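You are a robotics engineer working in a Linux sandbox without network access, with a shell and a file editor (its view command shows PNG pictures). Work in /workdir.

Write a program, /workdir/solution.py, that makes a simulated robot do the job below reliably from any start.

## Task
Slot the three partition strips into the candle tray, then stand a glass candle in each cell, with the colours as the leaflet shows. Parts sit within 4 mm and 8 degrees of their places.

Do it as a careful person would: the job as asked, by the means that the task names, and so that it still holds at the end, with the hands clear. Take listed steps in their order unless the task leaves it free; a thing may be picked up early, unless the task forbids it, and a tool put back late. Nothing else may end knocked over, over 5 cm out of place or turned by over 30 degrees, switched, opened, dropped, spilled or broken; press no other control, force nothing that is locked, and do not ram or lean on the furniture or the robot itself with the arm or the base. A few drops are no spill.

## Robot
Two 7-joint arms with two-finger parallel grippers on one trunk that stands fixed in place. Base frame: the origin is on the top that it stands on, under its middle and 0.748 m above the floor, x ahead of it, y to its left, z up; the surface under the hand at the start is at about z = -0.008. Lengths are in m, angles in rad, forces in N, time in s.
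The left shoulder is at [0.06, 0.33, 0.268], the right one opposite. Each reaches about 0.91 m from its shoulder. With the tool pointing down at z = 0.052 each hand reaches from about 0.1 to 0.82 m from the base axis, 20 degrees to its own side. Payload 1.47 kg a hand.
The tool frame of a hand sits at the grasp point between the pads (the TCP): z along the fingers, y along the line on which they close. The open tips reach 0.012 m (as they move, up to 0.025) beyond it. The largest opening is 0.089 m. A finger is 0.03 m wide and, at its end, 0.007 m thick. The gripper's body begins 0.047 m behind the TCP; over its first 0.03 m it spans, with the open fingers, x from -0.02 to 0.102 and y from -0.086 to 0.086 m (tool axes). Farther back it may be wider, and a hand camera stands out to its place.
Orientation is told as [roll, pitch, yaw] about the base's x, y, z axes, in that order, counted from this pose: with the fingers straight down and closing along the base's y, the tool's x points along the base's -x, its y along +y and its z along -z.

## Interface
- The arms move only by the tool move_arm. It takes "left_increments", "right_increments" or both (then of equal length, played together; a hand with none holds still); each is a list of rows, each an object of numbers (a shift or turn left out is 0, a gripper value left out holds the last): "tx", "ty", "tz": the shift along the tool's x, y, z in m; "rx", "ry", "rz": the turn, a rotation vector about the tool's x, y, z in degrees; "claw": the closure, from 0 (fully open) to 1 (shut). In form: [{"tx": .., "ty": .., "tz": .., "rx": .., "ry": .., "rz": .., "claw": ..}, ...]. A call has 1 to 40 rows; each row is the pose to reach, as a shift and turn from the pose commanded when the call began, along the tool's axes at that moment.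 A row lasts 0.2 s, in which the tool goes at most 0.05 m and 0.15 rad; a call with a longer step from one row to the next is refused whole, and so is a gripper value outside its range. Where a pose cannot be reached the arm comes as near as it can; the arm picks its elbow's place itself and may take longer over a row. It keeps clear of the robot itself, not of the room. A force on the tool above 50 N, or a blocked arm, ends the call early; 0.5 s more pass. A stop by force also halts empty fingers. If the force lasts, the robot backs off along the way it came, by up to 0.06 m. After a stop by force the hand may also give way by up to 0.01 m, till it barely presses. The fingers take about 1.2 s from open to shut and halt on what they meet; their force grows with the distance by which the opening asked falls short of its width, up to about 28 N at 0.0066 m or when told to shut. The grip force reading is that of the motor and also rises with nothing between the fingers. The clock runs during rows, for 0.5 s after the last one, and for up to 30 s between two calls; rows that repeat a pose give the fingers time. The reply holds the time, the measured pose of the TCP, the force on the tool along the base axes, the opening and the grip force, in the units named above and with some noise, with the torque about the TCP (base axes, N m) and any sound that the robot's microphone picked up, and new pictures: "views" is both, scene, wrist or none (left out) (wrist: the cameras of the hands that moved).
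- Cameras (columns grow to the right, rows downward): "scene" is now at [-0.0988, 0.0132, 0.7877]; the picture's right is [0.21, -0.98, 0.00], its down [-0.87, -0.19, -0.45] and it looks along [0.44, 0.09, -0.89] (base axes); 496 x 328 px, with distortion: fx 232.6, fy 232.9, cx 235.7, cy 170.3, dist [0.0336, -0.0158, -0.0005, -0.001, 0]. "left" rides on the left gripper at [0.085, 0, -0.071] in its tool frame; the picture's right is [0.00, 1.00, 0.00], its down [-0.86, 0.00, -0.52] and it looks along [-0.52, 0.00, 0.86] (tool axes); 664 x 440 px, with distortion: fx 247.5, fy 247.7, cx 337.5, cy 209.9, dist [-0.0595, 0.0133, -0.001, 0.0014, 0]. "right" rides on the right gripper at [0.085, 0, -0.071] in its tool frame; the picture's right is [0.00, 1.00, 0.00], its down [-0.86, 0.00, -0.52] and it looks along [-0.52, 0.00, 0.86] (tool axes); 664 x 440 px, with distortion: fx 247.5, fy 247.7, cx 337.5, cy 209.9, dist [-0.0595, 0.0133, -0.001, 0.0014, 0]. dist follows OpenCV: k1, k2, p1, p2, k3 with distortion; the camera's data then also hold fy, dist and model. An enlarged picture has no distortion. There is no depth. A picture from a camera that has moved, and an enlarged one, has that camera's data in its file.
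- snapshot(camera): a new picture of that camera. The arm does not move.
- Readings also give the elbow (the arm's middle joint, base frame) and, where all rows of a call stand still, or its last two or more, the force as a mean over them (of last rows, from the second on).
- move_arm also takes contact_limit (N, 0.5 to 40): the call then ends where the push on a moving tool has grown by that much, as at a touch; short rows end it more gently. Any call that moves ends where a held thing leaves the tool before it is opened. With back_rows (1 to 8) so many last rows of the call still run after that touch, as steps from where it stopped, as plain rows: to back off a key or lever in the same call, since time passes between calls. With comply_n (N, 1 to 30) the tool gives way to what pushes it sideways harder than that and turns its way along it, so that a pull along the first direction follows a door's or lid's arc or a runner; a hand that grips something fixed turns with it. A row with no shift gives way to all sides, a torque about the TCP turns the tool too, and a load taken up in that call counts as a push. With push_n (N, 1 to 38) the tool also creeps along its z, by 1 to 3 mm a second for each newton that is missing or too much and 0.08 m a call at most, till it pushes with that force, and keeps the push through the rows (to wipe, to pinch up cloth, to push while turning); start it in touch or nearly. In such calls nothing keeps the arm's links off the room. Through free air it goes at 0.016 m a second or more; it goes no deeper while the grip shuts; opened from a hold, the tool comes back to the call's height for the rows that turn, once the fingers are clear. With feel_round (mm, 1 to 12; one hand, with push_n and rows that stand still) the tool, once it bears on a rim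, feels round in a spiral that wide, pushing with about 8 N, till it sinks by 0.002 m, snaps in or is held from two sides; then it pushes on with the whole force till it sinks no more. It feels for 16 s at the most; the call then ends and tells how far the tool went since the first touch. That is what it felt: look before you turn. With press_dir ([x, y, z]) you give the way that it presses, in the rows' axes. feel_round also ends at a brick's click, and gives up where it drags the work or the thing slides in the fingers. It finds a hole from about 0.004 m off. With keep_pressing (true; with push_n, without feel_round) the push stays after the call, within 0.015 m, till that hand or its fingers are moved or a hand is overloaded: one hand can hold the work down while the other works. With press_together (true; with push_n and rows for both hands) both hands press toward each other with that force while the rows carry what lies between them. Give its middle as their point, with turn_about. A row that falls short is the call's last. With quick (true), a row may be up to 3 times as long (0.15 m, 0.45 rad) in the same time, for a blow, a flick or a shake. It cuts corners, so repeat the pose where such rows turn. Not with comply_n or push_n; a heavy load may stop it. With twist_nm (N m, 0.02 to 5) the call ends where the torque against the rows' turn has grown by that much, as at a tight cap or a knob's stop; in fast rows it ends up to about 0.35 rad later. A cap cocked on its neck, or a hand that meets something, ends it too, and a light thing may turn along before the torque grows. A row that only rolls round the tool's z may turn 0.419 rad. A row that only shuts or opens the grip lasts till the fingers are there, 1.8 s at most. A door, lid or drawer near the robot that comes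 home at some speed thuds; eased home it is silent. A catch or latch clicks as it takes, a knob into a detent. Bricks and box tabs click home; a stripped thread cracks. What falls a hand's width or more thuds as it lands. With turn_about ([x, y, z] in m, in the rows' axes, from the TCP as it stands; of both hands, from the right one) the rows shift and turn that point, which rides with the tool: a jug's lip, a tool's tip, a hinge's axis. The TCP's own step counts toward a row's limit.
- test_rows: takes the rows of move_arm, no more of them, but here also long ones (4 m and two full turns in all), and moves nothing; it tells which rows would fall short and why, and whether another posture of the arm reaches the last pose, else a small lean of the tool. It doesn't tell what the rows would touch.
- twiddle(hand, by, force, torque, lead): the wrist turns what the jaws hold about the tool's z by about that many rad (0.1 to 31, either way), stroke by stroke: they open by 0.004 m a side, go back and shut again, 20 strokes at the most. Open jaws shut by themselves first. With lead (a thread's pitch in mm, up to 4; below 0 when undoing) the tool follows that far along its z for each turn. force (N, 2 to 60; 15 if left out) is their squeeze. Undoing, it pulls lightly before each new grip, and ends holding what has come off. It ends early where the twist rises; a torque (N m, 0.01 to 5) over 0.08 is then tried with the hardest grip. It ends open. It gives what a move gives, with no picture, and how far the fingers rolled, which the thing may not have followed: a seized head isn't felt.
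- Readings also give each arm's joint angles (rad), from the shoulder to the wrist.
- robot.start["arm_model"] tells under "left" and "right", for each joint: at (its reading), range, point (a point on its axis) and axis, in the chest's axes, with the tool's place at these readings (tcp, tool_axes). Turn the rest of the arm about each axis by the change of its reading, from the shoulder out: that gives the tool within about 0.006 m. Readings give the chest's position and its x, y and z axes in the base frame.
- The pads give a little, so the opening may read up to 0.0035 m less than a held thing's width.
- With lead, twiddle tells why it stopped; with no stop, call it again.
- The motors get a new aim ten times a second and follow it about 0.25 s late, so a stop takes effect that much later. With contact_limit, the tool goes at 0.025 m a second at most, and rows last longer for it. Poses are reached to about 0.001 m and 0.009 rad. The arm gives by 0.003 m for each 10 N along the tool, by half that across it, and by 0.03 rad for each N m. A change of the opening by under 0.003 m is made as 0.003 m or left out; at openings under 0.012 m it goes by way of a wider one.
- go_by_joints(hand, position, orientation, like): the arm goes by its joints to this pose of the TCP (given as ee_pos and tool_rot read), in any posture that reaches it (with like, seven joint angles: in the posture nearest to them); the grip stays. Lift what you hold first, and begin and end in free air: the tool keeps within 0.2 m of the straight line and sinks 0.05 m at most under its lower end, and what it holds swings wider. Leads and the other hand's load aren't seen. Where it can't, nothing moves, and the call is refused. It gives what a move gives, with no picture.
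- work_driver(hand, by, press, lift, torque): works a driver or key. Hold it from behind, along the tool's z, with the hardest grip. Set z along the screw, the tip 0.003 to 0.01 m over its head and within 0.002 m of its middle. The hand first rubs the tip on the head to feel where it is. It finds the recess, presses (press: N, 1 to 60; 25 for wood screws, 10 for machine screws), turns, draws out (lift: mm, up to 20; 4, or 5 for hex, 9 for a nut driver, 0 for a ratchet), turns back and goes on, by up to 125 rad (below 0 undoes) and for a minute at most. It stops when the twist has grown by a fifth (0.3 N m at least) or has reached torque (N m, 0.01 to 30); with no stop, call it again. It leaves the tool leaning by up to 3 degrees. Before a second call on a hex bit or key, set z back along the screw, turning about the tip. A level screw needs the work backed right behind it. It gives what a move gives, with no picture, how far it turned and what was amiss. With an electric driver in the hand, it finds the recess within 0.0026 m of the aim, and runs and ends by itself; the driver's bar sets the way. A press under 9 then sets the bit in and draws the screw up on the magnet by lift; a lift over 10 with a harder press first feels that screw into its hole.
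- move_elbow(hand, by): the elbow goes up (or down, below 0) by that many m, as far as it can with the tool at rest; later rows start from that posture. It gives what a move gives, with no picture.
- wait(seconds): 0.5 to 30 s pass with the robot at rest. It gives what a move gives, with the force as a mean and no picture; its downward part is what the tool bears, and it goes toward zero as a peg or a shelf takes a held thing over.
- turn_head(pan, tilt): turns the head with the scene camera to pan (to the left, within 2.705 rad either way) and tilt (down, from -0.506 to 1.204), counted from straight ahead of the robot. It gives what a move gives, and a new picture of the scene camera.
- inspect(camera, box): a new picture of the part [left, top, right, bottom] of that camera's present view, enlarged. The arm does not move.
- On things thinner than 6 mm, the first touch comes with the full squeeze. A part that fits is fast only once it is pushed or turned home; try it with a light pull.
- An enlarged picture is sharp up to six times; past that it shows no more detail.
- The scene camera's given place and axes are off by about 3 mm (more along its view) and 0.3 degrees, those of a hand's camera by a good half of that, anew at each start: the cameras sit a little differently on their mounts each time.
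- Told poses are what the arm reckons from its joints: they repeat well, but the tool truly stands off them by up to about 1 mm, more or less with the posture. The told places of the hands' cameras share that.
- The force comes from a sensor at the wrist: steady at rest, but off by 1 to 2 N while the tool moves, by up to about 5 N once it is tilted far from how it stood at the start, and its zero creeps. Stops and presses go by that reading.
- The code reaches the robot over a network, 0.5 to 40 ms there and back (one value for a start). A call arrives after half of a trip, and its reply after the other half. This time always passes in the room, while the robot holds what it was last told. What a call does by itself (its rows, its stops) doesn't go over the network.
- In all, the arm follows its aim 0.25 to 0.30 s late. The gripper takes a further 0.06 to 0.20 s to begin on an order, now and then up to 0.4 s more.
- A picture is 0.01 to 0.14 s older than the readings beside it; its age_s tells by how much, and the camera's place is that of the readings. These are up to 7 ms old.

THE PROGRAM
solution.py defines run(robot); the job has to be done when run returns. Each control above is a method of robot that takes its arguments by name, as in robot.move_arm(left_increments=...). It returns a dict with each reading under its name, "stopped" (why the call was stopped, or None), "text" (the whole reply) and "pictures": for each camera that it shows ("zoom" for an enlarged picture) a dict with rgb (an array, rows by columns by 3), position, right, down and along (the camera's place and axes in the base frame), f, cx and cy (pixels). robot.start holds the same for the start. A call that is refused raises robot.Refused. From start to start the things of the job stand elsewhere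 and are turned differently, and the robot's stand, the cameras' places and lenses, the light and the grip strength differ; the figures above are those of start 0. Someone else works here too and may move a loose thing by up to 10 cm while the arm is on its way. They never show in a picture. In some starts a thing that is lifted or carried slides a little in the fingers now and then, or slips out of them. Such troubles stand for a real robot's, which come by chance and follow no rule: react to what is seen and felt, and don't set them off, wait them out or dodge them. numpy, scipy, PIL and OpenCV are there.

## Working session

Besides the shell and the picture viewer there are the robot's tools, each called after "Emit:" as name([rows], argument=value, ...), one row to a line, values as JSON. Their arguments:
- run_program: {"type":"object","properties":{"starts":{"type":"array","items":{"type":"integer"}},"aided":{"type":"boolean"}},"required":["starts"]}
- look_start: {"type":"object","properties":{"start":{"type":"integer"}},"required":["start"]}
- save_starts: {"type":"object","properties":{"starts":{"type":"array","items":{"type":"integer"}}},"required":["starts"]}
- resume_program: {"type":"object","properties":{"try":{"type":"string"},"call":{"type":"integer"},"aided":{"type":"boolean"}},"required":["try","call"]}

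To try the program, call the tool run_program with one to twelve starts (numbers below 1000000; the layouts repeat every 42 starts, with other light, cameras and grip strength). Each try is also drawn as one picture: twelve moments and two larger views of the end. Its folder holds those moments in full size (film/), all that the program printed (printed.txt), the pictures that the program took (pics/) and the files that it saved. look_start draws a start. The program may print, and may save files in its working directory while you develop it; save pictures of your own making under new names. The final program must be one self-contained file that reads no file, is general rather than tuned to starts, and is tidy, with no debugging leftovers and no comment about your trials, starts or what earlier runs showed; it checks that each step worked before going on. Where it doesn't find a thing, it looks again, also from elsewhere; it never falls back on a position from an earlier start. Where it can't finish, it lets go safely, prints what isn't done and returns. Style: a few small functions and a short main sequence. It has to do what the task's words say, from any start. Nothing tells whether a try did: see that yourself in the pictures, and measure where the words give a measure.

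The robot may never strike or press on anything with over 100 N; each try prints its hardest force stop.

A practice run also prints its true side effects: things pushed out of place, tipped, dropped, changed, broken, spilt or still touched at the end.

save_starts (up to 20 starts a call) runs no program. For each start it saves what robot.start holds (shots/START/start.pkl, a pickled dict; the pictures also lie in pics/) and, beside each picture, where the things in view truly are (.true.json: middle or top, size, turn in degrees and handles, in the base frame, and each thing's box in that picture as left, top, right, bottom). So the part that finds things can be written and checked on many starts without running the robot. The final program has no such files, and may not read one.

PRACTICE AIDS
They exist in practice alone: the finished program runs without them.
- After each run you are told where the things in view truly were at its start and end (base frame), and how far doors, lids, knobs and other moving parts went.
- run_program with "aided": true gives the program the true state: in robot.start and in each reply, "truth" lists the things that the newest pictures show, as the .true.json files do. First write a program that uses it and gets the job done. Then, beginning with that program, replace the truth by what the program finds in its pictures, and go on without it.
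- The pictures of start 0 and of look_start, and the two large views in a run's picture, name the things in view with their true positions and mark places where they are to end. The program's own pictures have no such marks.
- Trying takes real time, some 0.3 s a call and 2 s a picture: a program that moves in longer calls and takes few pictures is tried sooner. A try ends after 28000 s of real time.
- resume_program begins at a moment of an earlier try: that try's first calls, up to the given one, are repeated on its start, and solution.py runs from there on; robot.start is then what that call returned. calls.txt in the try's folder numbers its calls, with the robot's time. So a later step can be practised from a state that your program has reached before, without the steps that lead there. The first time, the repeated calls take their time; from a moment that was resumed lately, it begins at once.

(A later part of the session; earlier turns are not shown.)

View /workdir/view/m0.png

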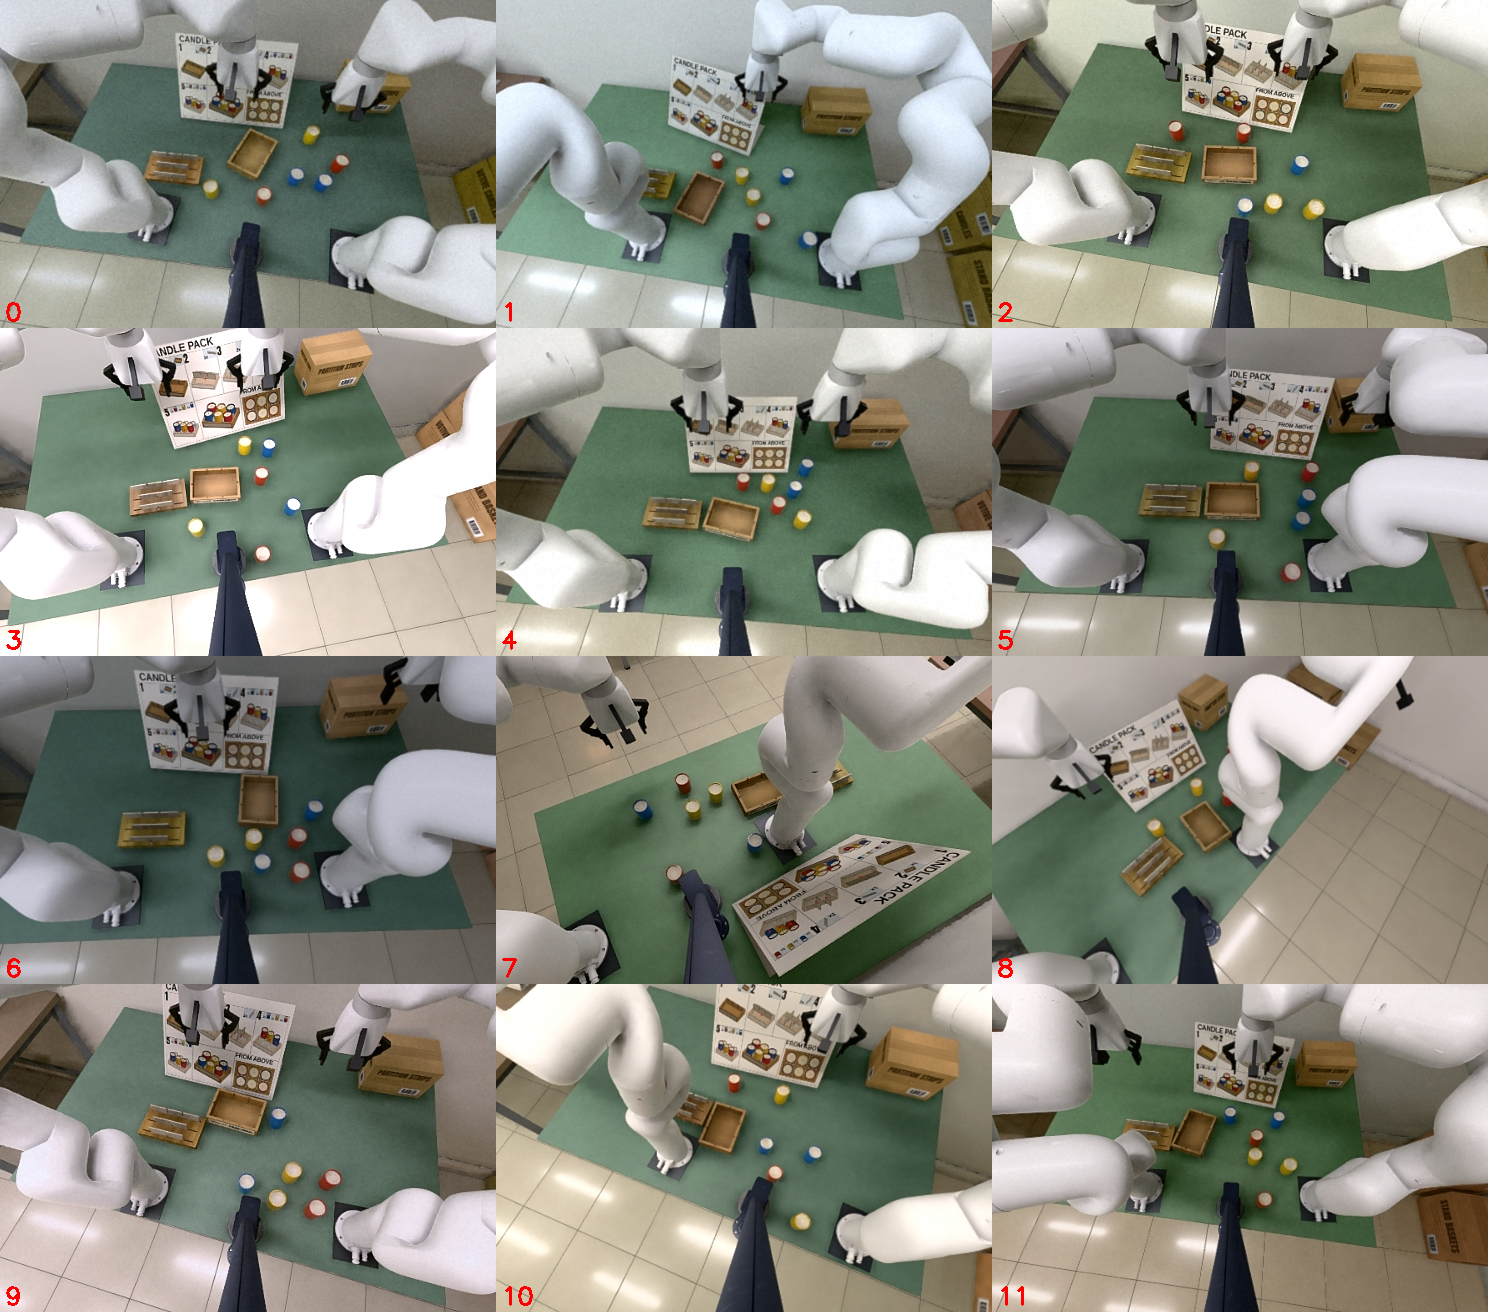

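View /workdir/view/m12.png

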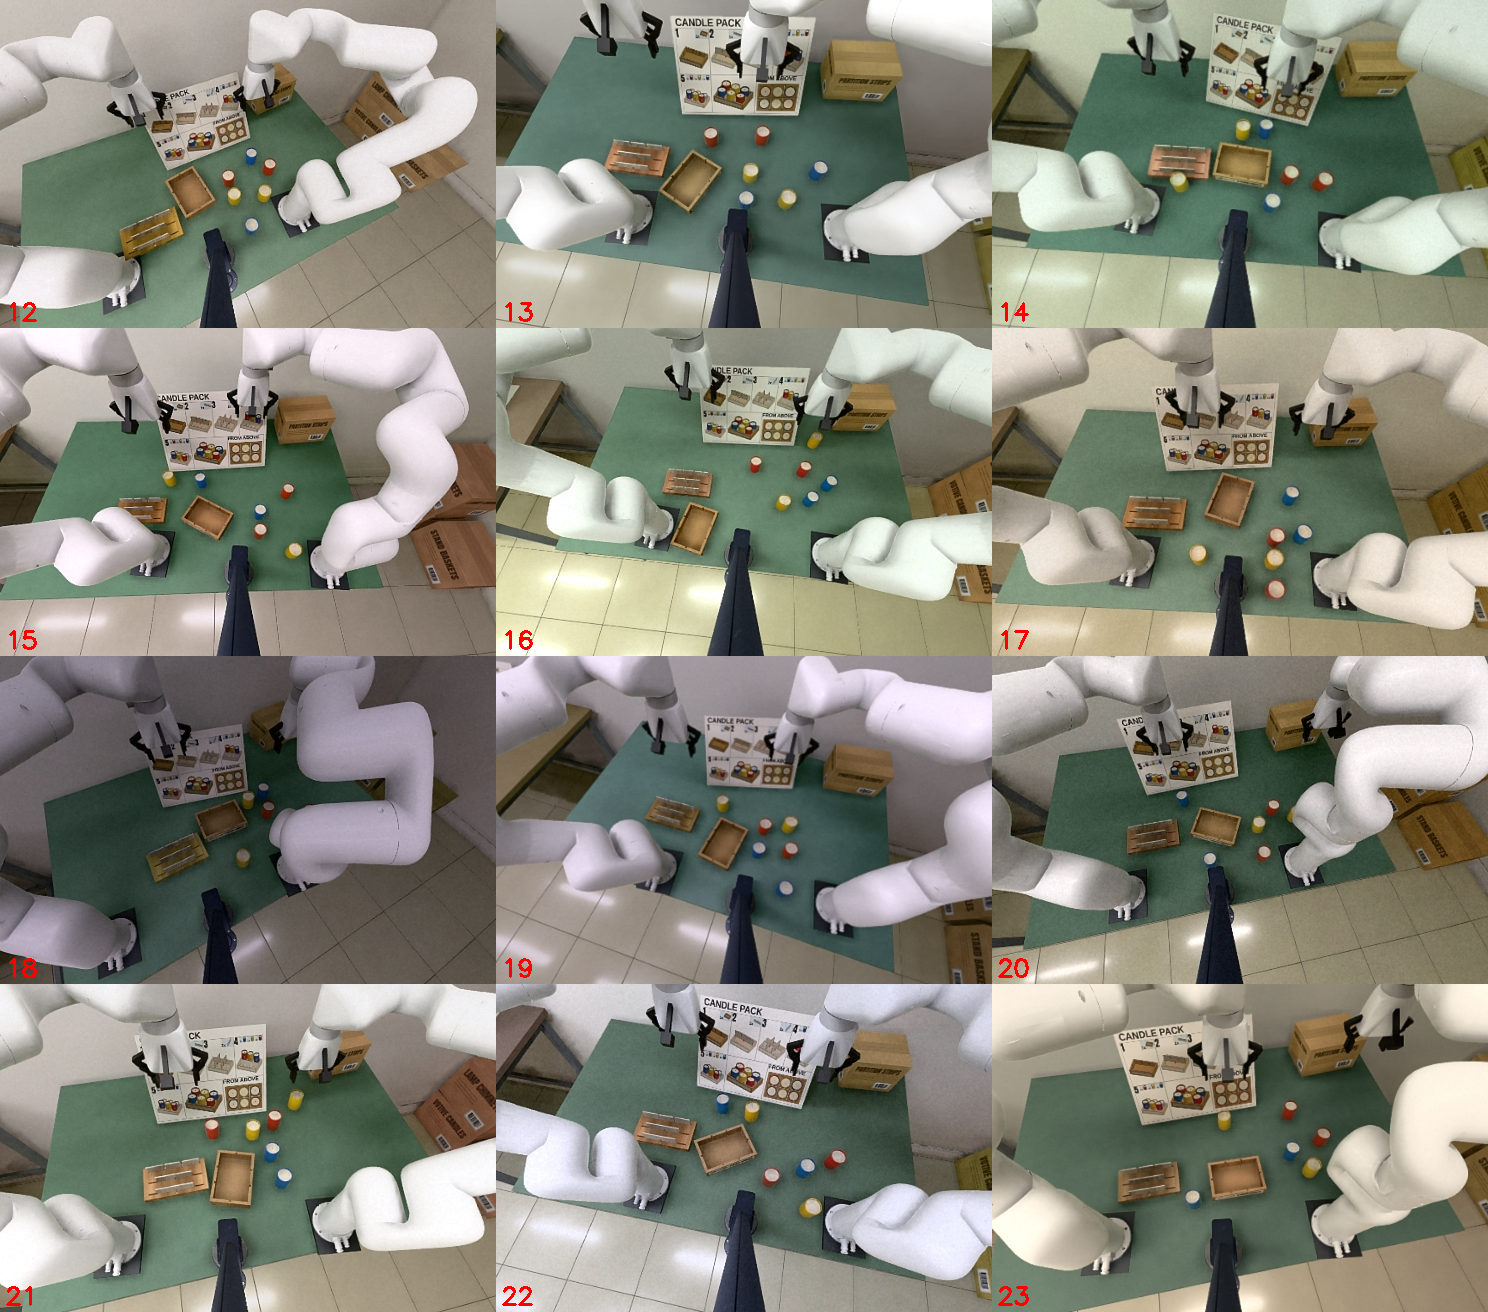

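```bash
cd /workdir; cat > solution.py <<'E'
import numpy as np, cv2, pickle
from scipy.spatial.transform import Rotation as Rot
R0=np.diag([-1.,1,-1])
def run(robot):
    st={'r':robot.start}
    def go(h,p,rpy,claw=None,views='wrist'):
        r=st['r']
        p0=np.array(r[h+'_ee_pos']); Ra=Rot.from_euler('xyz',r[h+'_tool_rot']).as_matrix()@R0
        Rb=Rot.from_euler('xyz',rpy).as_matrix()@R0
        d=Ra.T@(np.array(p)-p0); rv=Rot.from_matrix(Ra.T@Rb).as_rotvec()
        n=int(max(np.linalg.norm(d)/0.04,np.linalg.norm(rv)/0.13))+1
        rows=[dict(zip(['tx','ty','tz','rx','ry','rz'],map(float,np.r_[d*(i+1)/n,np.degrees(rv)*(i+1)/n]))) for i in range(n)]
        rows+=[rows[-1]]
        st['r']=robot.move_arm(**{h+'_increments':rows},views=views)
        print(st['r']['text'])
    go('right',[0.35,-0.4,0.3],[0,0,0])
    go('left',[0.36,0.168,0.3],[0,-0.3,0])
    r=robot.inspect(camera='left',box=[150,0,550,265]); print(r['text'], {k:v for k,v in r['pictures']['zoom'].items() if k!='rgb'}, r['pictures']['zoom']['rgb'].shape)
    go('left',[0.36,0.043,0.13],[0,0,0])
    go('left',[0.36,0.043,0.13],[0,0,-1.57-0.31])
    go('left',[0.36,0.043,0.13],[0,0.5,-1.57-0.31])
    go('left',[0.28,0.32,0.13],[0,0,0],views='both')
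    r=robot.inspect(camera='scene',box=[165,30,315,130])
    go('left',[0.24,0.32,0.1],[0,0,0])
    go('left',[0.24,0.32,0.1],[0,0,-1.5])
    print(robot.start.get('truth'))
E
```

```text
(no output)
```

Emit:
run_program(starts=[0], aided=true)

```text
start 0: the program ran to its end; ended at 19 s after 10 calls; force stops 0; side effects: none; picture: runs/004_start0/film.png
truly, at the start (base frame, m): candle tray middle [0.363, 0.043, 0.011], turned -18.0 degrees; long partition strip middle [0.284, 0.325, 0.021], turned -85.0 degrees; short partition strip middle [0.204, 0.318, 0.021], turned -85.0 degrees; short partition strip middle [0.244, 0.321, 0.021], turned -85.0 degrees; glass candle middle [0.378, -0.277, 0.026], turned 82.0 degrees; glass candle middle [0.181, 0.16, 0.026], turned -79.0 degrees; glass candle middle [0.291, -0.125, 0.026], turned 12.0 degrees; glass candle middle [0.288, -0.222, 0.026], turned 142.0 degrees; glass candle middle [0.485, -0.166, 0.026], turned 146.0 degrees; glass candle middle [0.193, -0.024, 0.026], turned 144.0 degrees; leaflet middle [0.603, 0.168, 0.128], turned -85.0 degrees; partition strip carton middle [0.75, -0.371, 0.066], turned -81.0 degrees
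truly, at the end (base frame, m): candle tray middle [0.363, 0.043, 0.011], turned -18.0 degrees; long partition strip middle [0.284, 0.325, 0.021], turned -85.0 degrees; short partition strip middle [0.204, 0.318, 0.021], turned -85.0 degrees; short partition strip middle [0.244, 0.321, 0.021], turned -85.0 degrees; glass candle middle [0.378, -0.277, 0.026], turned 82.0 degrees; glass candle middle [0.181, 0.16, 0.026], turned -79.0 degrees; glass candle middle [0.291, -0.125, 0.026], turned 12.0 degrees; glass candle middle [0.288, -0.222, 0.026], turned 142.0 degrees; glass candle middle [0.485, -0.166, 0.026], turned 146.0 degrees; glass candle middle [0.193, -0.024, 0.026], turned 144.0 degrees; leaflet middle [0.603, 0.168, 0.128], turned -85.0 degrees
3.023, -1.201, 2.07, -3.065]
left_elbow: [0.0019, 0.6009, 0.1592]
left hand out of reach, approached as far as the arm can: row 9 (row 9: joint 2, 7 at its end (1 is at the shoulder); short by 0.002 m and 0.14 rad)
right_ee_pos: [0.3499, -0.4, 0.2998]
right_tool_rot: [0.0, 0.0, 0.001]
right_contact_force: [-0.4, 0.1, 0.0]
right_moment: [-0.01, -0.07, 0.0]
right_gripper_width: 0.0888
right_finger_force: 0.1
right_joint angles: [0.817, -0.913, -0.696, 2.351, -0.532, 1.573, -2.8]
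right_elbow: [-0.0568, -0.5038, 0.4792]
left joints allow a turn about the tool's z of: [0.0, -6.283]
chest position: [-0.0001, -0.0001, 0.2681]
chest axes: [[1.0, 0.0, 0.0], [0.0, 1.0, 0.0], [0.0, 0.0, 1.0]]
head pan, tilt: [0.213, 1.107]
[{'name': 'candle tray', 'centre': [0.363, 0.043, 0.011], 'size': [0.181, 0.126, 0.038], 'yaw': -18.0, 'tilt': 0, 'foot_top_z': [-0.008, 0.03]}, {'name': 'long partition strip', 'centre': [0.284, 0.325, 0.021], 'size': [0.171, 0.003, 0.046], 'yaw': -85.0, 'tilt': 0, 'foot_top_z': [-0.002, 0.044]}, {'name': 'short partition strip', 'centre': [0.204, 0.318, 0.021], 'size': [0.116, 0.003, 0.046], 'yaw': -85.0, 'tilt': 0, 'foot_top_z': [-0.002, 0.044]}, {'name': 'short partition strip', 'centre': [0.244, 0.321, 0.021], 'size': [0.116, 0.003, 0.046], 'yaw': -85.0, 'tilt': 0, 'foot_top_z': [-0.002, 0.044]}, {'name': 'glass candle', 'centre': [0.378, -0.277, 0.026], 'size': [0.048, 0.048, 0.068], 'yaw': 82.0, 'tilt': 0, 'foot_top_z': [-0.008, 0.06]}, {'name': 'glass candle', 'centre': [0.181, 0.16, 0.026], 'size': [0.048, 0.048, 0.068], 'yaw': -79.0, 'tilt': 0, 'foot_top_z': [-0.008, 0.06]}, {'name': 'glass candle', 'centre': [0.291, -0.125, 0.026], 'size': [0.048, 0.048, 0.068], 'yaw': 12.0, 'tilt': 0, 'foot_top_z': [-0.008, 0.06]}, {'name': 'glass candle', 'centre': [0.288, -0.222, 0.026], 'size': [0.048, 0.048, 0.068], 'yaw': 142.0, 'tilt': 0, 'foot_top_z': [-0.008, 0.06]}, {'name': 'glass candle', 'centre': [0.485, -0.166, 0.026], 'size': [0.048, 0.048, 0.068], 'yaw': 146.0, 'tilt': 0, 'foot_top_z': [-0.008, 0.06]}, {'name': 'glass candle', 'centre': [0.193, -0.024, 0.026], 'size': [0.048, 0.048, 0.068], 'yaw': 144.0, 'tilt': 0, 'foot_top_z': [-0.008, 0.06]}, {'name': 'leaflet', 'centre': [0.603, 0.168, 0.128], 'size': [0.433, 0.198, 0.273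], 'yaw': -85.0, 'tilt': 0, 'foot_top_z': [-0.008, 0.265]}, {'name': 'partition strip carton', 'centre': [0.75, -0.371, 0.066], 'size': [0.221, 0.144, 0.149], 'yaw': -81.0, 'tilt': 0, 'foot_top_z': [-0.008, 0.141]}]
```

```bash
cd /workdir/runs/004_start0; ls -R; grep -v "^right\|^chest\|^head" printed.txt | cut -c1-400; cat calls.txt | cut -c1-200
```

```text
.:
calls.txt
film
film.png
pics
printed.txt
solution.py

./film:
00_0s.png
01_0s.png
02_5s.png
03_5s.png
04_5s.png
05_11s.png
06_11s.png
07_15s.png
08_15s.png
09_15s.png
10_19s.png
11_19s.png

./pics:
000_left.json
000_left.png
000_right.json
000_right.png
000_scene.json
000_scene.png
001_right.json
001_right.png
002_left.json
002_left.png
003_zoom.json
003_zoom.png
004_left.json
004_left.png
006_left.json
006_left.png
008_left.json
008_left.png
009_left.json
009_left.png
009_scene.json
009_scene.png
010_zoom.json
010_zoom.png
011_left.json
011_left.png
012_left.json
012_left.png
clock: 2.0
left_ee_pos: [0.3765, 0.1071, 0.2995]
left_tool_rot: [0.0, 0.0, 0.0]
left_contact_force: [0.0, -0.1, 0.1]
left_moment: [0.02, 0.0, 0.0]
left_gripper_width: 0.0888
left_finger_force: 0.0
left_joint angles: [0.86, -0.318, -0.215, 2.15, -0.068, 1.304, -2.464]
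left_elbow: [0.0399, 0.3701, 0.562]
clock: 3.4
left_ee_pos: [0.36, 0.1678, 0.2999]
left_tool_rot: [0.0, -0.299, 0.002]
left_contact_force: [-0.1, 0.0, 1.1]
left_moment: [0.01, 0.03, 0.0]
left_gripper_width: 0.0888
left_finger_force: 0.1
left_joint angles: [0.777, -0.695, -0.14, 2.503, -0.304, 1.107, -2.375]
left_elbow: [-0.0399, 0.4391, 0.5261]
left joints allow a turn about the tool's z of: [1.396, -6.283]
1.56 times; it has an f, cx and cy of its own {'position': array([0.2575, 0.1681, 0.3417]), 'right': array([-0.0011,  1.    ,  0.0014]), 'down': array([ 6.666e-01, -3.000e-04,  7.454e-01]), 'along': array([ 0.7454,  0.0017, -0.6666]), 'f': 387.1, 'cx': 312.3, 'cy': 349.2, 'age_s': 0.036} (441, 664, 3)
clock: 5.5
left_ee_pos: [0.3605, 0.0429, 0.13]
left_tool_rot: [-0.002, -0.002, 0.0]
left_contact_force: [0.1, -0.1, 0.3]
left_moment: [0.01, 0.02, -0.02]
left_gripper_width: 0.0888
left_finger_force: 0.0
left_joint angles: [0.913, -0.038, -0.15, 2.389, -0.009, 0.789, -2.374]
left_elbow: [0.0909, 0.3032, 0.563]
left joints allow a turn about the tool's z of: [0.698, -5.411]
clock: 10.7
left_ee_pos: [0.3603, 0.0437, 0.1298]
left_tool_rot: [-0.003, 0.0, -1.628]
left_contact_force: [0.5, 0.2, 0.2]
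left_moment: [-0.01, 0.08, 0.0]
left_gripper_width: 0.0888
left_finger_force: 0.1
left_joint angles: [2.634, -1.824, -1.157, 2.255, -1.51, 2.049, -3.061]
left_elbow: [0.3359, 0.4278, 0.2151]
left hand out of reach, approached as far as the arm can: row 14 (row 14: joint 7 at its end (1 is at the shoulder); short by 0.0 m and 0.122 rad)
left joints allow a turn about the tool's z of: [0.0, -6.109]
clock: 11.6
left_ee_pos: [0.3598, 0.0441, 0.1281]
left_tool_rot: [-0.002, 0.054, -1.649]
left_contact_force: [0.2, -0.1, -0.1]
left_moment: [0.02, 0.03, 0.0]
left_gripper_width: 0.0888
left_finger_force: 0.1
left_joint angles: [2.754, -1.962, -1.066, 2.225, -1.6, 2.251, -3.063]
left_elbow: [0.3368, 0.3942, 0.1799]
left hand out of reach, approached as far as the arm can: row 1 (row 1: joint 7 at its end (1 is at the shoulder); short by 0.002 m and 0.052 rad)
left joints allow a turn about the tool's z of: [0.0, -6.109]
clock: 15.0
left_ee_pos: [0.2788, 0.3205, 0.1303]
left_tool_rot: [0.002, -0.004, 0.002]
left_contact_force: [0.1, 0.2, 0.0]
left_moment: [-0.02, 0.02, 0.01]
left_gripper_width: 0.0888
left_finger_force: 0.0
left_joint angles: [1.258, -1.712, -1.047, 2.882, -1.098, 1.838, -2.115]
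left_elbow: [0.0129, 0.6238, 0.253]
left joints allow a turn about the tool's z of: [1.047, -6.283]
clock: 16.2
left_ee_pos: [0.2407, 0.3199, 0.1004]
left_tool_rot: [0.002, -0.002, 0.0]
left_contact_force: [0.1, 0.0, 0.0]
left_moment: [0.01, 0.01, 0.01]
left_gripper_width: 0.0888
left_finger_force: 0.0
left_joint angles: [1.007, -1.733, -1.091, 3.056, -1.107, 1.772, -2.211]
left_elbow: [-0.0569, 0.6031, 0.245]
left joints allow a turn about the tool's z of: [0.873, -6.283]
clock: 18.6
left_ee_pos: [0.241, 0.3182, 0.1002]
left_tool_rot: [-0.003, 0.002, -0.988]
left_contact_force: [0.4, 0.3, -0.1]
left_moment: [-0.04, 0.06, -0.01]
left_gripper_width: 0.0888
left_finger_force: 0.0
left_joint angles: [1.185, -2.023, -1.148, 3.023, -1.201, 2.07, -3.065]
left_elbow: [0.0019, 0.6009, 0.1592]
left hand out of reach, approached as far as the arm can: row 9 (row 9: joint 2, 7 at its end (1 is at the shoulder); short by 0.002 m and 0.14 rad)
left joints allow a turn about the tool's z of: [0.0, -6.283]
[{'name': 'candle tray', 'centre': [0.363, 0.043, 0.011], 'size': [0.181, 0.126, 0.038], 'yaw': -18.0, 'tilt': 0, 'foot_top_z': [-0.008, 0.03]}, {'name': 'long partition strip', 'centre': [0.284, 0.325, 0.021], 'size': [0.171, 0.003, 0.046], 'yaw': -85.0, 'tilt': 0, 'foot_top_z': [-0.002, 0.044]}, {'name': 'short partition strip', 'centre': [0.204, 0.318, 0.021], 'size': [0.116, 0.003, 0.046], 'ya
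1 2.0 s move_arm
2 3.4 s move_arm
3 3.5 s inspect
4 5.5 s move_arm
5 10.7 s move_arm
6 11.6 s move_arm
7 15.0 s move_arm
8 15.0 s inspect
9 16.2 s move_arm
10 18.6 s move_arm
```

View /workdir/runs/004_start0/film.png

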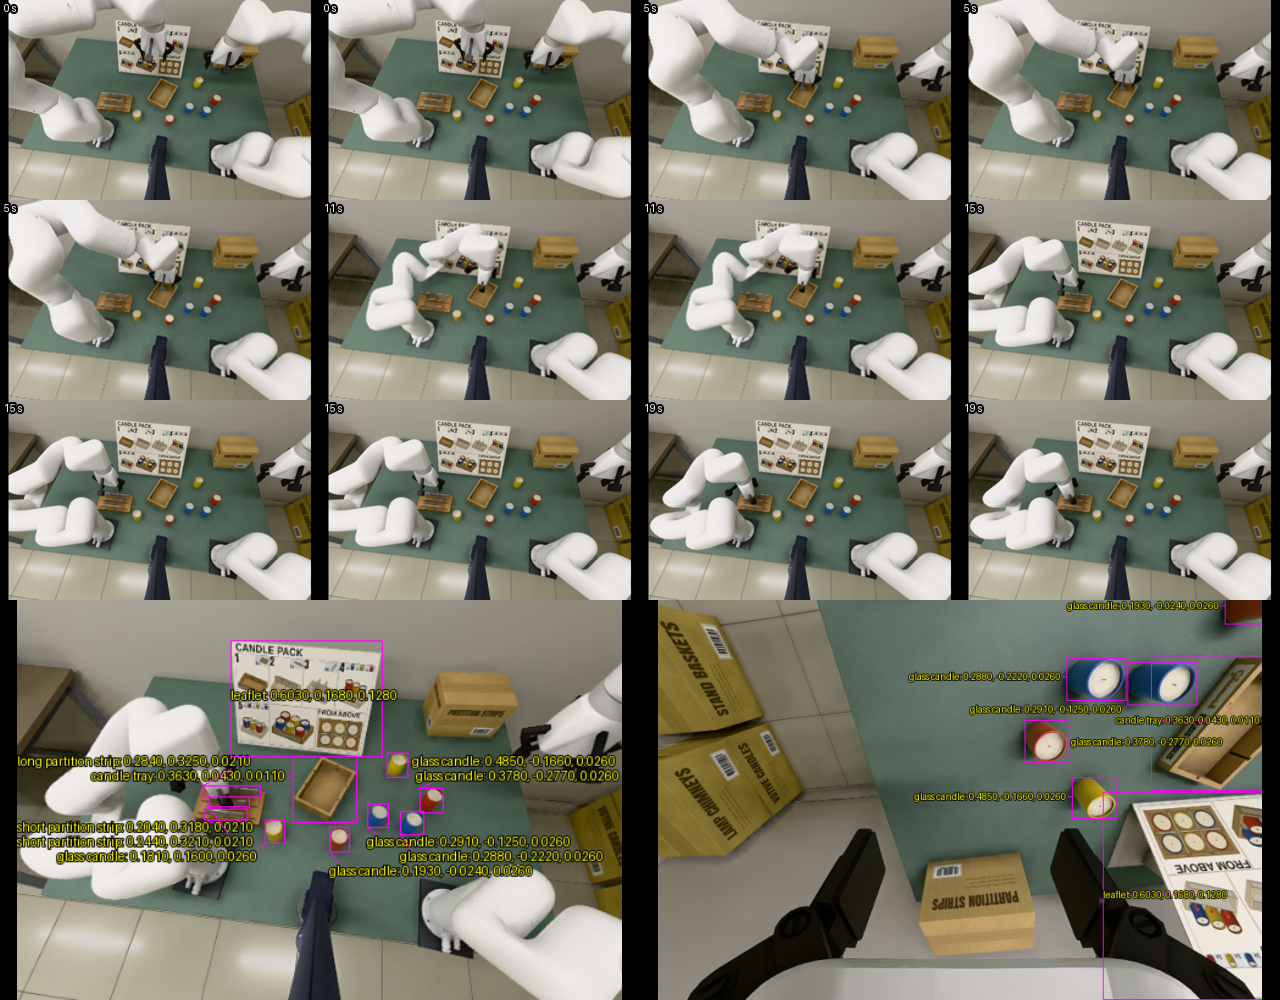

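```bash
cd /workdir; cat > dev/grid.py <<'E'
import sys,cv2,numpy as np
def grid(ims,n,out=None):
    h=max(i.shape[0] for i in ims); w=max(i.shape[1] for i in ims)
    ims=[cv2.copyMakeBorder(i,0,h-i.shape[0],0,w-i.shape[1],0) for i in ims]
    while len(ims)%n: ims.append(ims[0]*0)
    g=np.vstack([np.hstack(ims[i:i+n]) for i in range(0,len(ims),n)])
    if out: cv2.imwrite(out,g)
    return g
if __name__=='__main__':
    grid([cv2.imread(f) for f in sys.argv[3:]],int(sys.argv[2]),sys.argv[1])
E
P=runs/004_start0/pics; python3 -c "
import cv2
cv2.imwrite('view/z.png',cv2.imread('$P/003_zoom.png')[::-1,::-1])"
python3 dev/grid.py view/a.png 2 view/z.png $P/010_zoom.png $P/004_left.png $P/006_left.png $P/009_left.png $P/011_left.png
```

```text
(no output)
```

View /workdir/view/a.png

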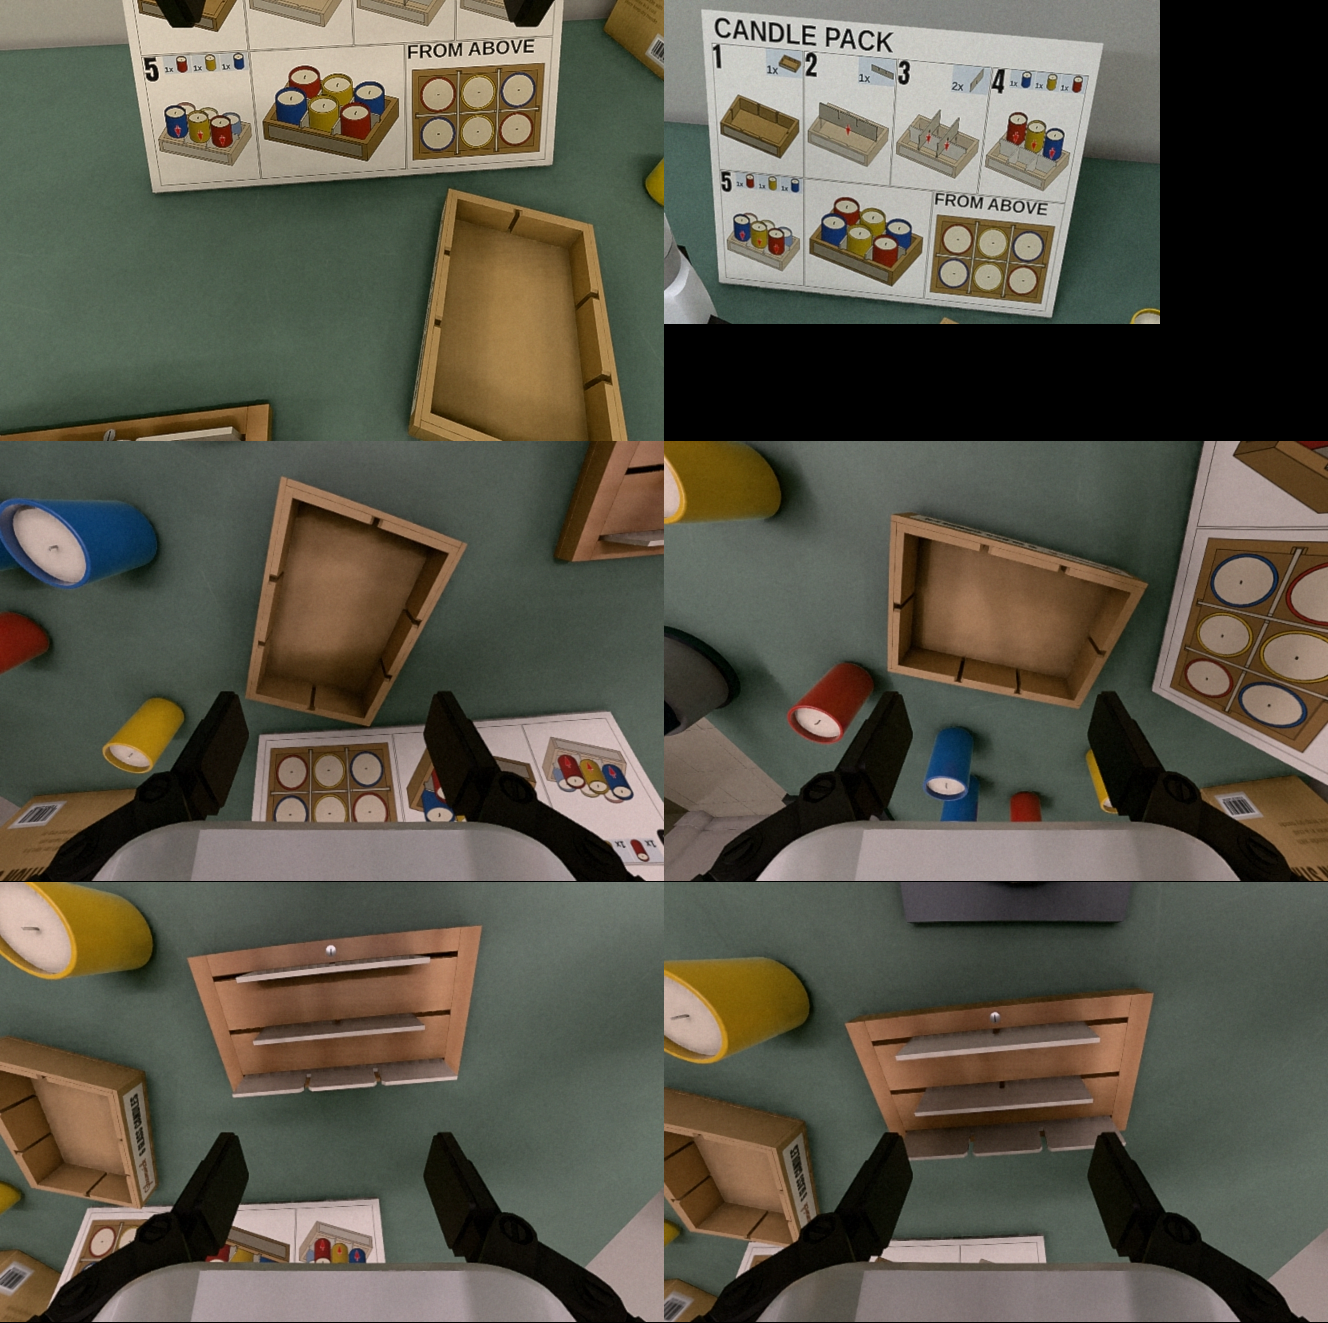

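```bash
cd /workdir; cat > dev/common.py <<'E'
import pickle,json,numpy as np,cv2,sys,glob,os
sys.path.insert(0,'/workdir/dev')
from grid import grid
def load(s): return pickle.load(open(f'/workdir/shots/{s}/start.pkl','rb'))
def truth(s):
    T={}
    for c in ['scene','left','right']:
        for t in json.load(open(f'/workdir/shots/{s}/pics/000_{c}.true.json'))['things']:
            T[(t['name'],tuple(t['centre']))]=t
    return list(T.values())
def pic(path):
    p=json.load(open(path[:-4]+'.json')); p={k:(np.array(v) if isinstance(v,list) else v) for k,v in p.items()}
    p['rgb']=cv2.imread(path)[:,:,::-1].copy(); return p
def proj(p,P):
    R=np.array([p['right'],p['down'],p['along']]); q=(np.asarray(P,float)-p['position'])@R.T
    x=q[...,0]/q[...,2]; y=q[...,1]/q[...,2]
    k1,k2,p1,p2,k3=p.get('dist',np.zeros(5)); r2=x*x+y*y; g=1+k1*r2+k2*r2*r2
    return np.stack([p['f']*(x*g+2*p1*x*y+p2*(r2+2*x*x))+p['cx'],p.get('fy',p['f'])*(y*g+p1*(r2+2*y*y)+2*p2*x*y)+p['cy']],-1)
def ray(p,uv):
    K=np.array([[p['f'],0,p['cx']],[0,p.get('fy',p['f']),p['cy']],[0,0,1.]])
    n=cv2.undistortPoints(np.array(uv,float).reshape(-1,1,2),K,np.array(p.get('dist',np.zeros(5)),float)).reshape(-1,2)
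    return np.c_[n,np.ones(len(n))]@np.array([p['right'],p['down'],p['along']])
def onz(p,uv,z):
    d=ray(p,uv); return p['position']+d*((z-p['position'][2])/d[:,2:3])
E
cat > dev/leaf.py <<'E'
from common import *
ims=[]
for s in range(30):
    d=load(s); L=[t for t in truth(s) if t['name']=='leaflet']
    if not L: continue
    t=L[0]; a=np.radians(t['yaw']); ex=np.array([np.cos(a),np.sin(a),0]); ey=np.array([-np.sin(a),np.cos(a),0])
    W,D,H=t['size']; print(s,t['size'],t['foot_top_z'],end='; ')
    o=np.array(t['centre'])-ey*D/2-[0,0,H/2]
    up=ey*D*0.93+[0,0,H]
    u,v=np.meshgrid(np.linspace(-0.3,0.52,250),np.linspace(0.5,0,125))
    P=o+u[...,None]*W*ex+v[...,None]*up
    best=None
    for c in ['left','right','scene']:
        p=d['pictures'][c]; m=proj(p,P).astype(np.float32)
        im=cv2.remap(p['rgb'],m[...,0],m[...,1],cv2.INTER_CUBIC)
        sc=(im.max(2)>50).mean()-(0.2 if c=='scene' else 0)
        if best is None or sc>best[0]: best=(sc,im[:,:,::-1].copy())
    cv2.putText(best[1],str(s),(0,15),0,0.5,(0,0,255),2); ims.append(best[1])
grid(ims,6,'view/a.png')
E
python3 dev/leaf.py
```

```text
0 [0.433, 0.198, 0.273] [-0.008, 0.265]; 1 [0.416, 0.191, 0.263] [-0.005, 0.257]; 2 [0.427, 0.196, 0.27] [-0.002, 0.267]; 3 [0.451, 0.207, 0.285] [-0.002, 0.283]; 4 [0.389, 0.178, 0.246] [-0.001, 0.245]; 5 [0.415, 0.19, 0.262] [-0.002, 0.26]; 6 [0.421, 0.193, 0.266] [-0.006, 0.26]; 8 [0.396, 0.182, 0.25] [-0.002, 0.248]; 9 [0.436, 0.2, 0.275] [-0.003, 0.273]; 10 [0.441, 0.202, 0.279] [-0.003, 0.275]; 11 [0.39, 0.179, 0.247] [-0.001, 0.245]; 12 [0.412, 0.189, 0.26] [-0.004, 0.256]; 13 [0.434, 0.199, 0.274] [-0.001, 0.274]; 14 [0.426, 0.195, 0.269] [-0.001, 0.268]; 15 [0.45, 0.206, 0.284] [-0.01, 0.274]; 16 [0.421, 0.193, 0.266] [-0.006, 0.261]; 17 [0.439, 0.202,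 0.278] [-0.005, 0.273]; 18 [0.403, 0.185, 0.255] [-0.003, 0.252]; 19 [0.411, 0.189, 0.26] [-0.008, 0.252]; 20 [0.433, 0.199, 0.274] [-0.006, 0.268]; 21 [0.437, 0.2, 0.276] [-0.008, 0.268]; 22 [0.438, 0.201, 0.277] [-0.009, 0.267]; 23 [0.428, 0.196, 0.271] [-0.001, 0.27]; 24 [0.401, 0.184, 0.254] [-0.004, 0.25]; 25 [0.403, 0.185, 0.254] [-0.002, 0.252]; 26 [0.403, 0.185, 0.255] [-0.002, 0.253]; 27 [0.441, 0.202, 0.279] [-0.003, 0.276]; 28 [0.417, 0.191, 0.263] [-0.009, 0.254]; 29 [0.413, 0.189, 0.261] [0.0, 0.261]; 
```

View /workdir/view/a.png

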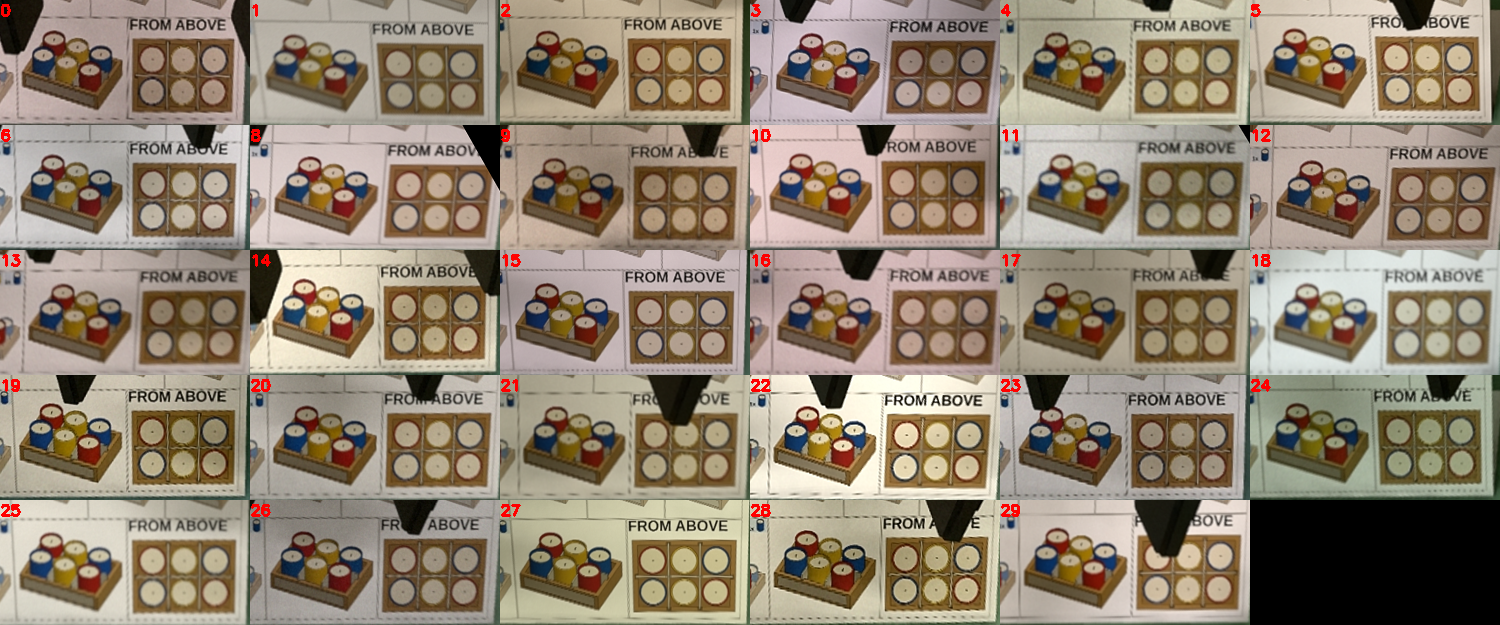

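```bash
cd /workdir; cat > dev/xlib.py <<'E'
import numpy as np, cv2, pickle, time
from scipy.spatial.transform import Rotation as Rot
R0=np.diag([-1.,1,-1])
def RR(rpy): return Rot.from_euler('xyz',rpy).as_matrix()@R0
class X:
    def __init__(s,robot): s.robot=robot; s.r=robot.start
    def pose(s,h): return np.array(s.r[h+'_ee_pos']),RR(s.r[h+'_tool_rot'])
    def show(s,h,tag=''):
        r=s.r
        ex=[l for l in r['text'].split('\n') if not l.startswith(('left_','right_','clock','chest','head','left joints allow','right joints allow'))]
        print(tag,r['clock'],h[0],*[r[h+k] for k in ['_ee_pos','_tool_rot','_contact_force','_moment','_gripper_width','_finger_force','_joint angles']],r['stopped'],ex)
    def go(s,h,p,rpy,claw=None,views='none',step=0.04,hold=1,**kw):
        p0,Ra=s.pose(h); Rb=RR(rpy)
        d=Ra.T@(np.array(p)-p0); rv=Rot.from_matrix(Ra.T@Rb).as_rotvec()
        n=int(max(np.linalg.norm(d)/step,np.linalg.norm(rv)/0.13))+1
        rows=[dict(zip(['tx','ty','tz','rx','ry','rz'],map(float,np.r_[d*(i+1)/n,np.degrees(rv)*(i+1)/n]))) for i in range(n)]
        if claw is not None: rows[0]['claw']=claw
        rows+=[rows[-1]]*hold
        s.r=s.robot.move_arm(**{h+'_increments':rows},views=views,**kw); s.show(h,'go')
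        return s.r
    def claw(s,h,c,views='none'):
        s.r=s.robot.move_arm(**{h+'_increments':[{'claw':c}]},views=views); s.show(h,f'claw {c}')
E
cat dev/xlib.py - > solution.py <<'E'
def run(robot):
    x=X(robot)
    T={t['name']:t for t in robot.start['truth']}
    tr=T['candle tray']; ls=T['long partition strip']
    x.go('right',[0.35,-0.3,0.25],[0,0,0],views='wrist')
    x.go('left',[0.38,0.04,0.07],[0,0,np.radians(-18)],views='wrist')
    robot.inspect(camera='left',box=[280,20,400,100])
    robot.inspect(camera='left',box=[280,200,400,280])
    robot.inspect(camera='left',box=[130,0,545,275])
    x.go('left',[0.284,0.325,0.13],[0,0,np.radians(95)],claw=0.7,views='wrist')
    x.r=robot.wait(seconds=0.5); x.show('left')
    robot.inspect(camera='left',box=[190,50,490,250])
    x.go('left',[0.284,0.325,0.048],[0,0,np.radians(95)],views='wrist',step=0.02)
    x.claw('left',1.0,'wrist')
    x.go('left',[0.284,0.325,0.13],[0,0,np.radians(95)],views='wrist',step=0.02)
    x.go('left',[0.36,0.04,0.16],[0,0,0],views='wrist')
    robot.inspect(camera='left',box=[130,50,545,400])
    x.go('right',[0.36,-0.12,0.2],[0,-0.7,1.5708],views='both')
    robot.inspect(camera='right',box=[190,100,490,300])
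    x.go('left',[0.36,0.04,0.16],[0,0,1.5708],views='wrist')
    robot.inspect(camera='right',box=[190,100,490,300])
    x.go('left',[0.36,0.2,0.25],[0,0,1.5708])
    x.go('right',[0.3,-0.15,0.2],[0,-0.7,2.6],views='wrist')
    x.go('right',[0.3,-0.15,0.2],[0,0,2.6])
    for c in [0,0.2,0.4,0.6,0.8,0.9,1.0]: x.claw('right',c,'wrist')
    print(robot.test_rows(right_increments=[{'tx':0.3}]))
E
```

```text
(no output)
```

Emit:
run_program(starts=[0], aided=true)

```text
start 0: the program ran to its end; ended at 35 s after 28 calls; force stops 0; side effects: long strip is still touched; picture: runs/005_start0/film.png
truly, at the start (base frame, m): candle tray middle [0.363, 0.043, 0.011], turned -18.0 degrees; long partition strip middle [0.284, 0.325, 0.021], turned -85.0 degrees; short partition strip middle [0.204, 0.318, 0.021], turned -85.0 degrees; short partition strip middle [0.244, 0.321, 0.021], turned -85.0 degrees; glass candle middle [0.378, -0.277, 0.026], turned 82.0 degrees; glass candle middle [0.181, 0.16, 0.026], turned -79.0 degrees; glass candle middle [0.291, -0.125, 0.026], turned 12.0 degrees; glass candle middle [0.288, -0.222, 0.026], turned 142.0 degrees; glass candle middle [0.485, -0.166, 0.026], turned 146.0 degrees; glass candle middle [0.193, -0.024, 0.026], turned 144.0 degrees; leaflet middle [0.603, 0.168, 0.128], turned -85.0 degrees; partition strip carton middle [0.75, -0.371, 0.066], turned -81.0 degrees
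truly, at the end (base frame, m): candle tray middle [0.363, 0.043, 0.011], turned -18.0 degrees; long partition strip middle [0.359, 0.199, 0.223], turned -90.0 degrees; short partition strip middle [0.204, 0.318, 0.021], turned -85.0 degrees; short partition strip middle [0.244, 0.321, 0.021], turned -85.0 degrees; glass candle middle [0.378, -0.277, 0.026], turned 82.0 degrees; glass candle middle [0.181, 0.16, 0.026], turned -79.0 degrees; glass candle middle [0.291, -0.125, 0.026], turned 12.0 degrees; glass candle middle [0.288, -0.222, 0.026], turned 142.0 degrees; glass candle middle [0.485, -0.166, 0.026], turned 146.0 degrees; glass candle middle [0.193, -0.024, 0.026], turned 144.0 degrees; leaflet middle [0.603, 0.168, 0.128], turned -85.0 degrees
155, 0.2119] [0.106, -0.56, 1.21] [0.1, -0.5, -0.7] [0.12, 0.0, 0.01] 0.0179 0.1 [1.824, -2.021, -1.066, 2.658, -1.281, 1.632, -3.063] None []
claw 0.9 34.2 r [0.3565, -0.155, 0.2119] [0.106, -0.56, 1.21] [0.1, -0.4, -0.7] [0.11, 0.0, 0.01] 0.0081 0.0 [1.824, -2.021, -1.066, 2.658, -1.281, 1.632, -3.063] None []
claw 1.0 35.4 r [0.3565, -0.155, 0.2118] [0.106, -0.56, 1.21] [0.1, -0.4, -0.7] [0.11, 0.0, 0.01] 0.0 22.4 [1.824, -2.021, -1.066, 2.658, -1.281, 1.632, -3.063] None []
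{'stopped': None, 'text': 'right hand would fall short: row 1 (row 1: joint 2, 7 at its end (1 is at the shoulder); short by 0.297 m and 0.0 rad; another posture of the arm reaches the last pose)', 'right hand would fall short': 'row 1 (row 1: joint 2, 7 at its end (1 is at the shoulder); short by 0.297 m and 0.0 rad; another posture of the arm reaches the last pose)', 'truth': [{'name': 'candle tray', 'centre': [0.363, 0.043, 0.011], 'size': [0.181, 0.126, 0.038], 'yaw': -18.0, 'tilt': 0, 'foot_top_z': [-0.008, 0.03]}, {'name': 'long partition strip', 'centre': [0.359, 0.199, 0.223], 'size': [0.171, 0.003, 0.046], 'yaw': -90.0, 'tilt': 0, 'foot_top_z': [0.2, 0.247]}, {'name': 'short partition strip', 'centre': [0.204, 0.318, 0.021], 'size': [0.116, 0.003, 0.046], 'yaw': -85.0, 'tilt': 0, 'foot_top_z': [-0.002, 0.044]}, {'name': 'short partition strip', 'centre': [0.244, 0.321, 0.021], 'size': [0.116, 0.003, 0.046], 'yaw': -85.0, 'tilt': 0, 'foot_top_z': [-0.002, 0.044]}, {'name': 'glass candle', 'centre': [0.378, -0.277, 0.026], 'size': [0.048, 0.048, 0.068], 'yaw': 82.0, 'tilt': 0, 'foot_top_z': [-0.008, 0.06]}, {'name': 'glass candle', 'centre': [0.181, 0.16, 0.026], 'size': [0.048, 0.048, 0.068], 'yaw': -79.0, 'tilt': 0, 'foot_top_z': [-0.008, 0.06]}, {'name': 'glass candle', 'centre': [0.291, -0.125, 0.026], 'size': [0.048, 0.048, 0.068], 'yaw': 12.0, 'tilt': 0, 'foot_top_z': [-0.008, 0.06]}, {'name': 'glass candle', 'centre': [0.288, -0.222, 0.026], 'size': [0.048, 0.048, 0.068], 'yaw': 142.0, 'tilt': 0, 'foot_top_z': [-0.008, 0.06]}, {'name': 'glass candle', 'centre': [0.485, -0.166, 0.026], 'size': [0.048, 0.048, 0.068], 'yaw': 146.0, 'tilt': 0, 'foot_top_z': [-0.008, 0.06]}, {'name': 'glass candle', 'centre': [0.193, -0.024, 0.026], 'size': [0.048, 0.048, 0.068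], 'yaw': 144.0, 'tilt': 0, 'foot_top_z': [-0.008, 0.06]}, {'name': 'leaflet', 'centre': [0.603, 0.168, 0.128], 'size': [0.433, 0.198, 0.273], 'yaw': -85.0, 'tilt': 0, 'foot_top_z': [-0.008, 0.265]}], 'pictures': {}}
```

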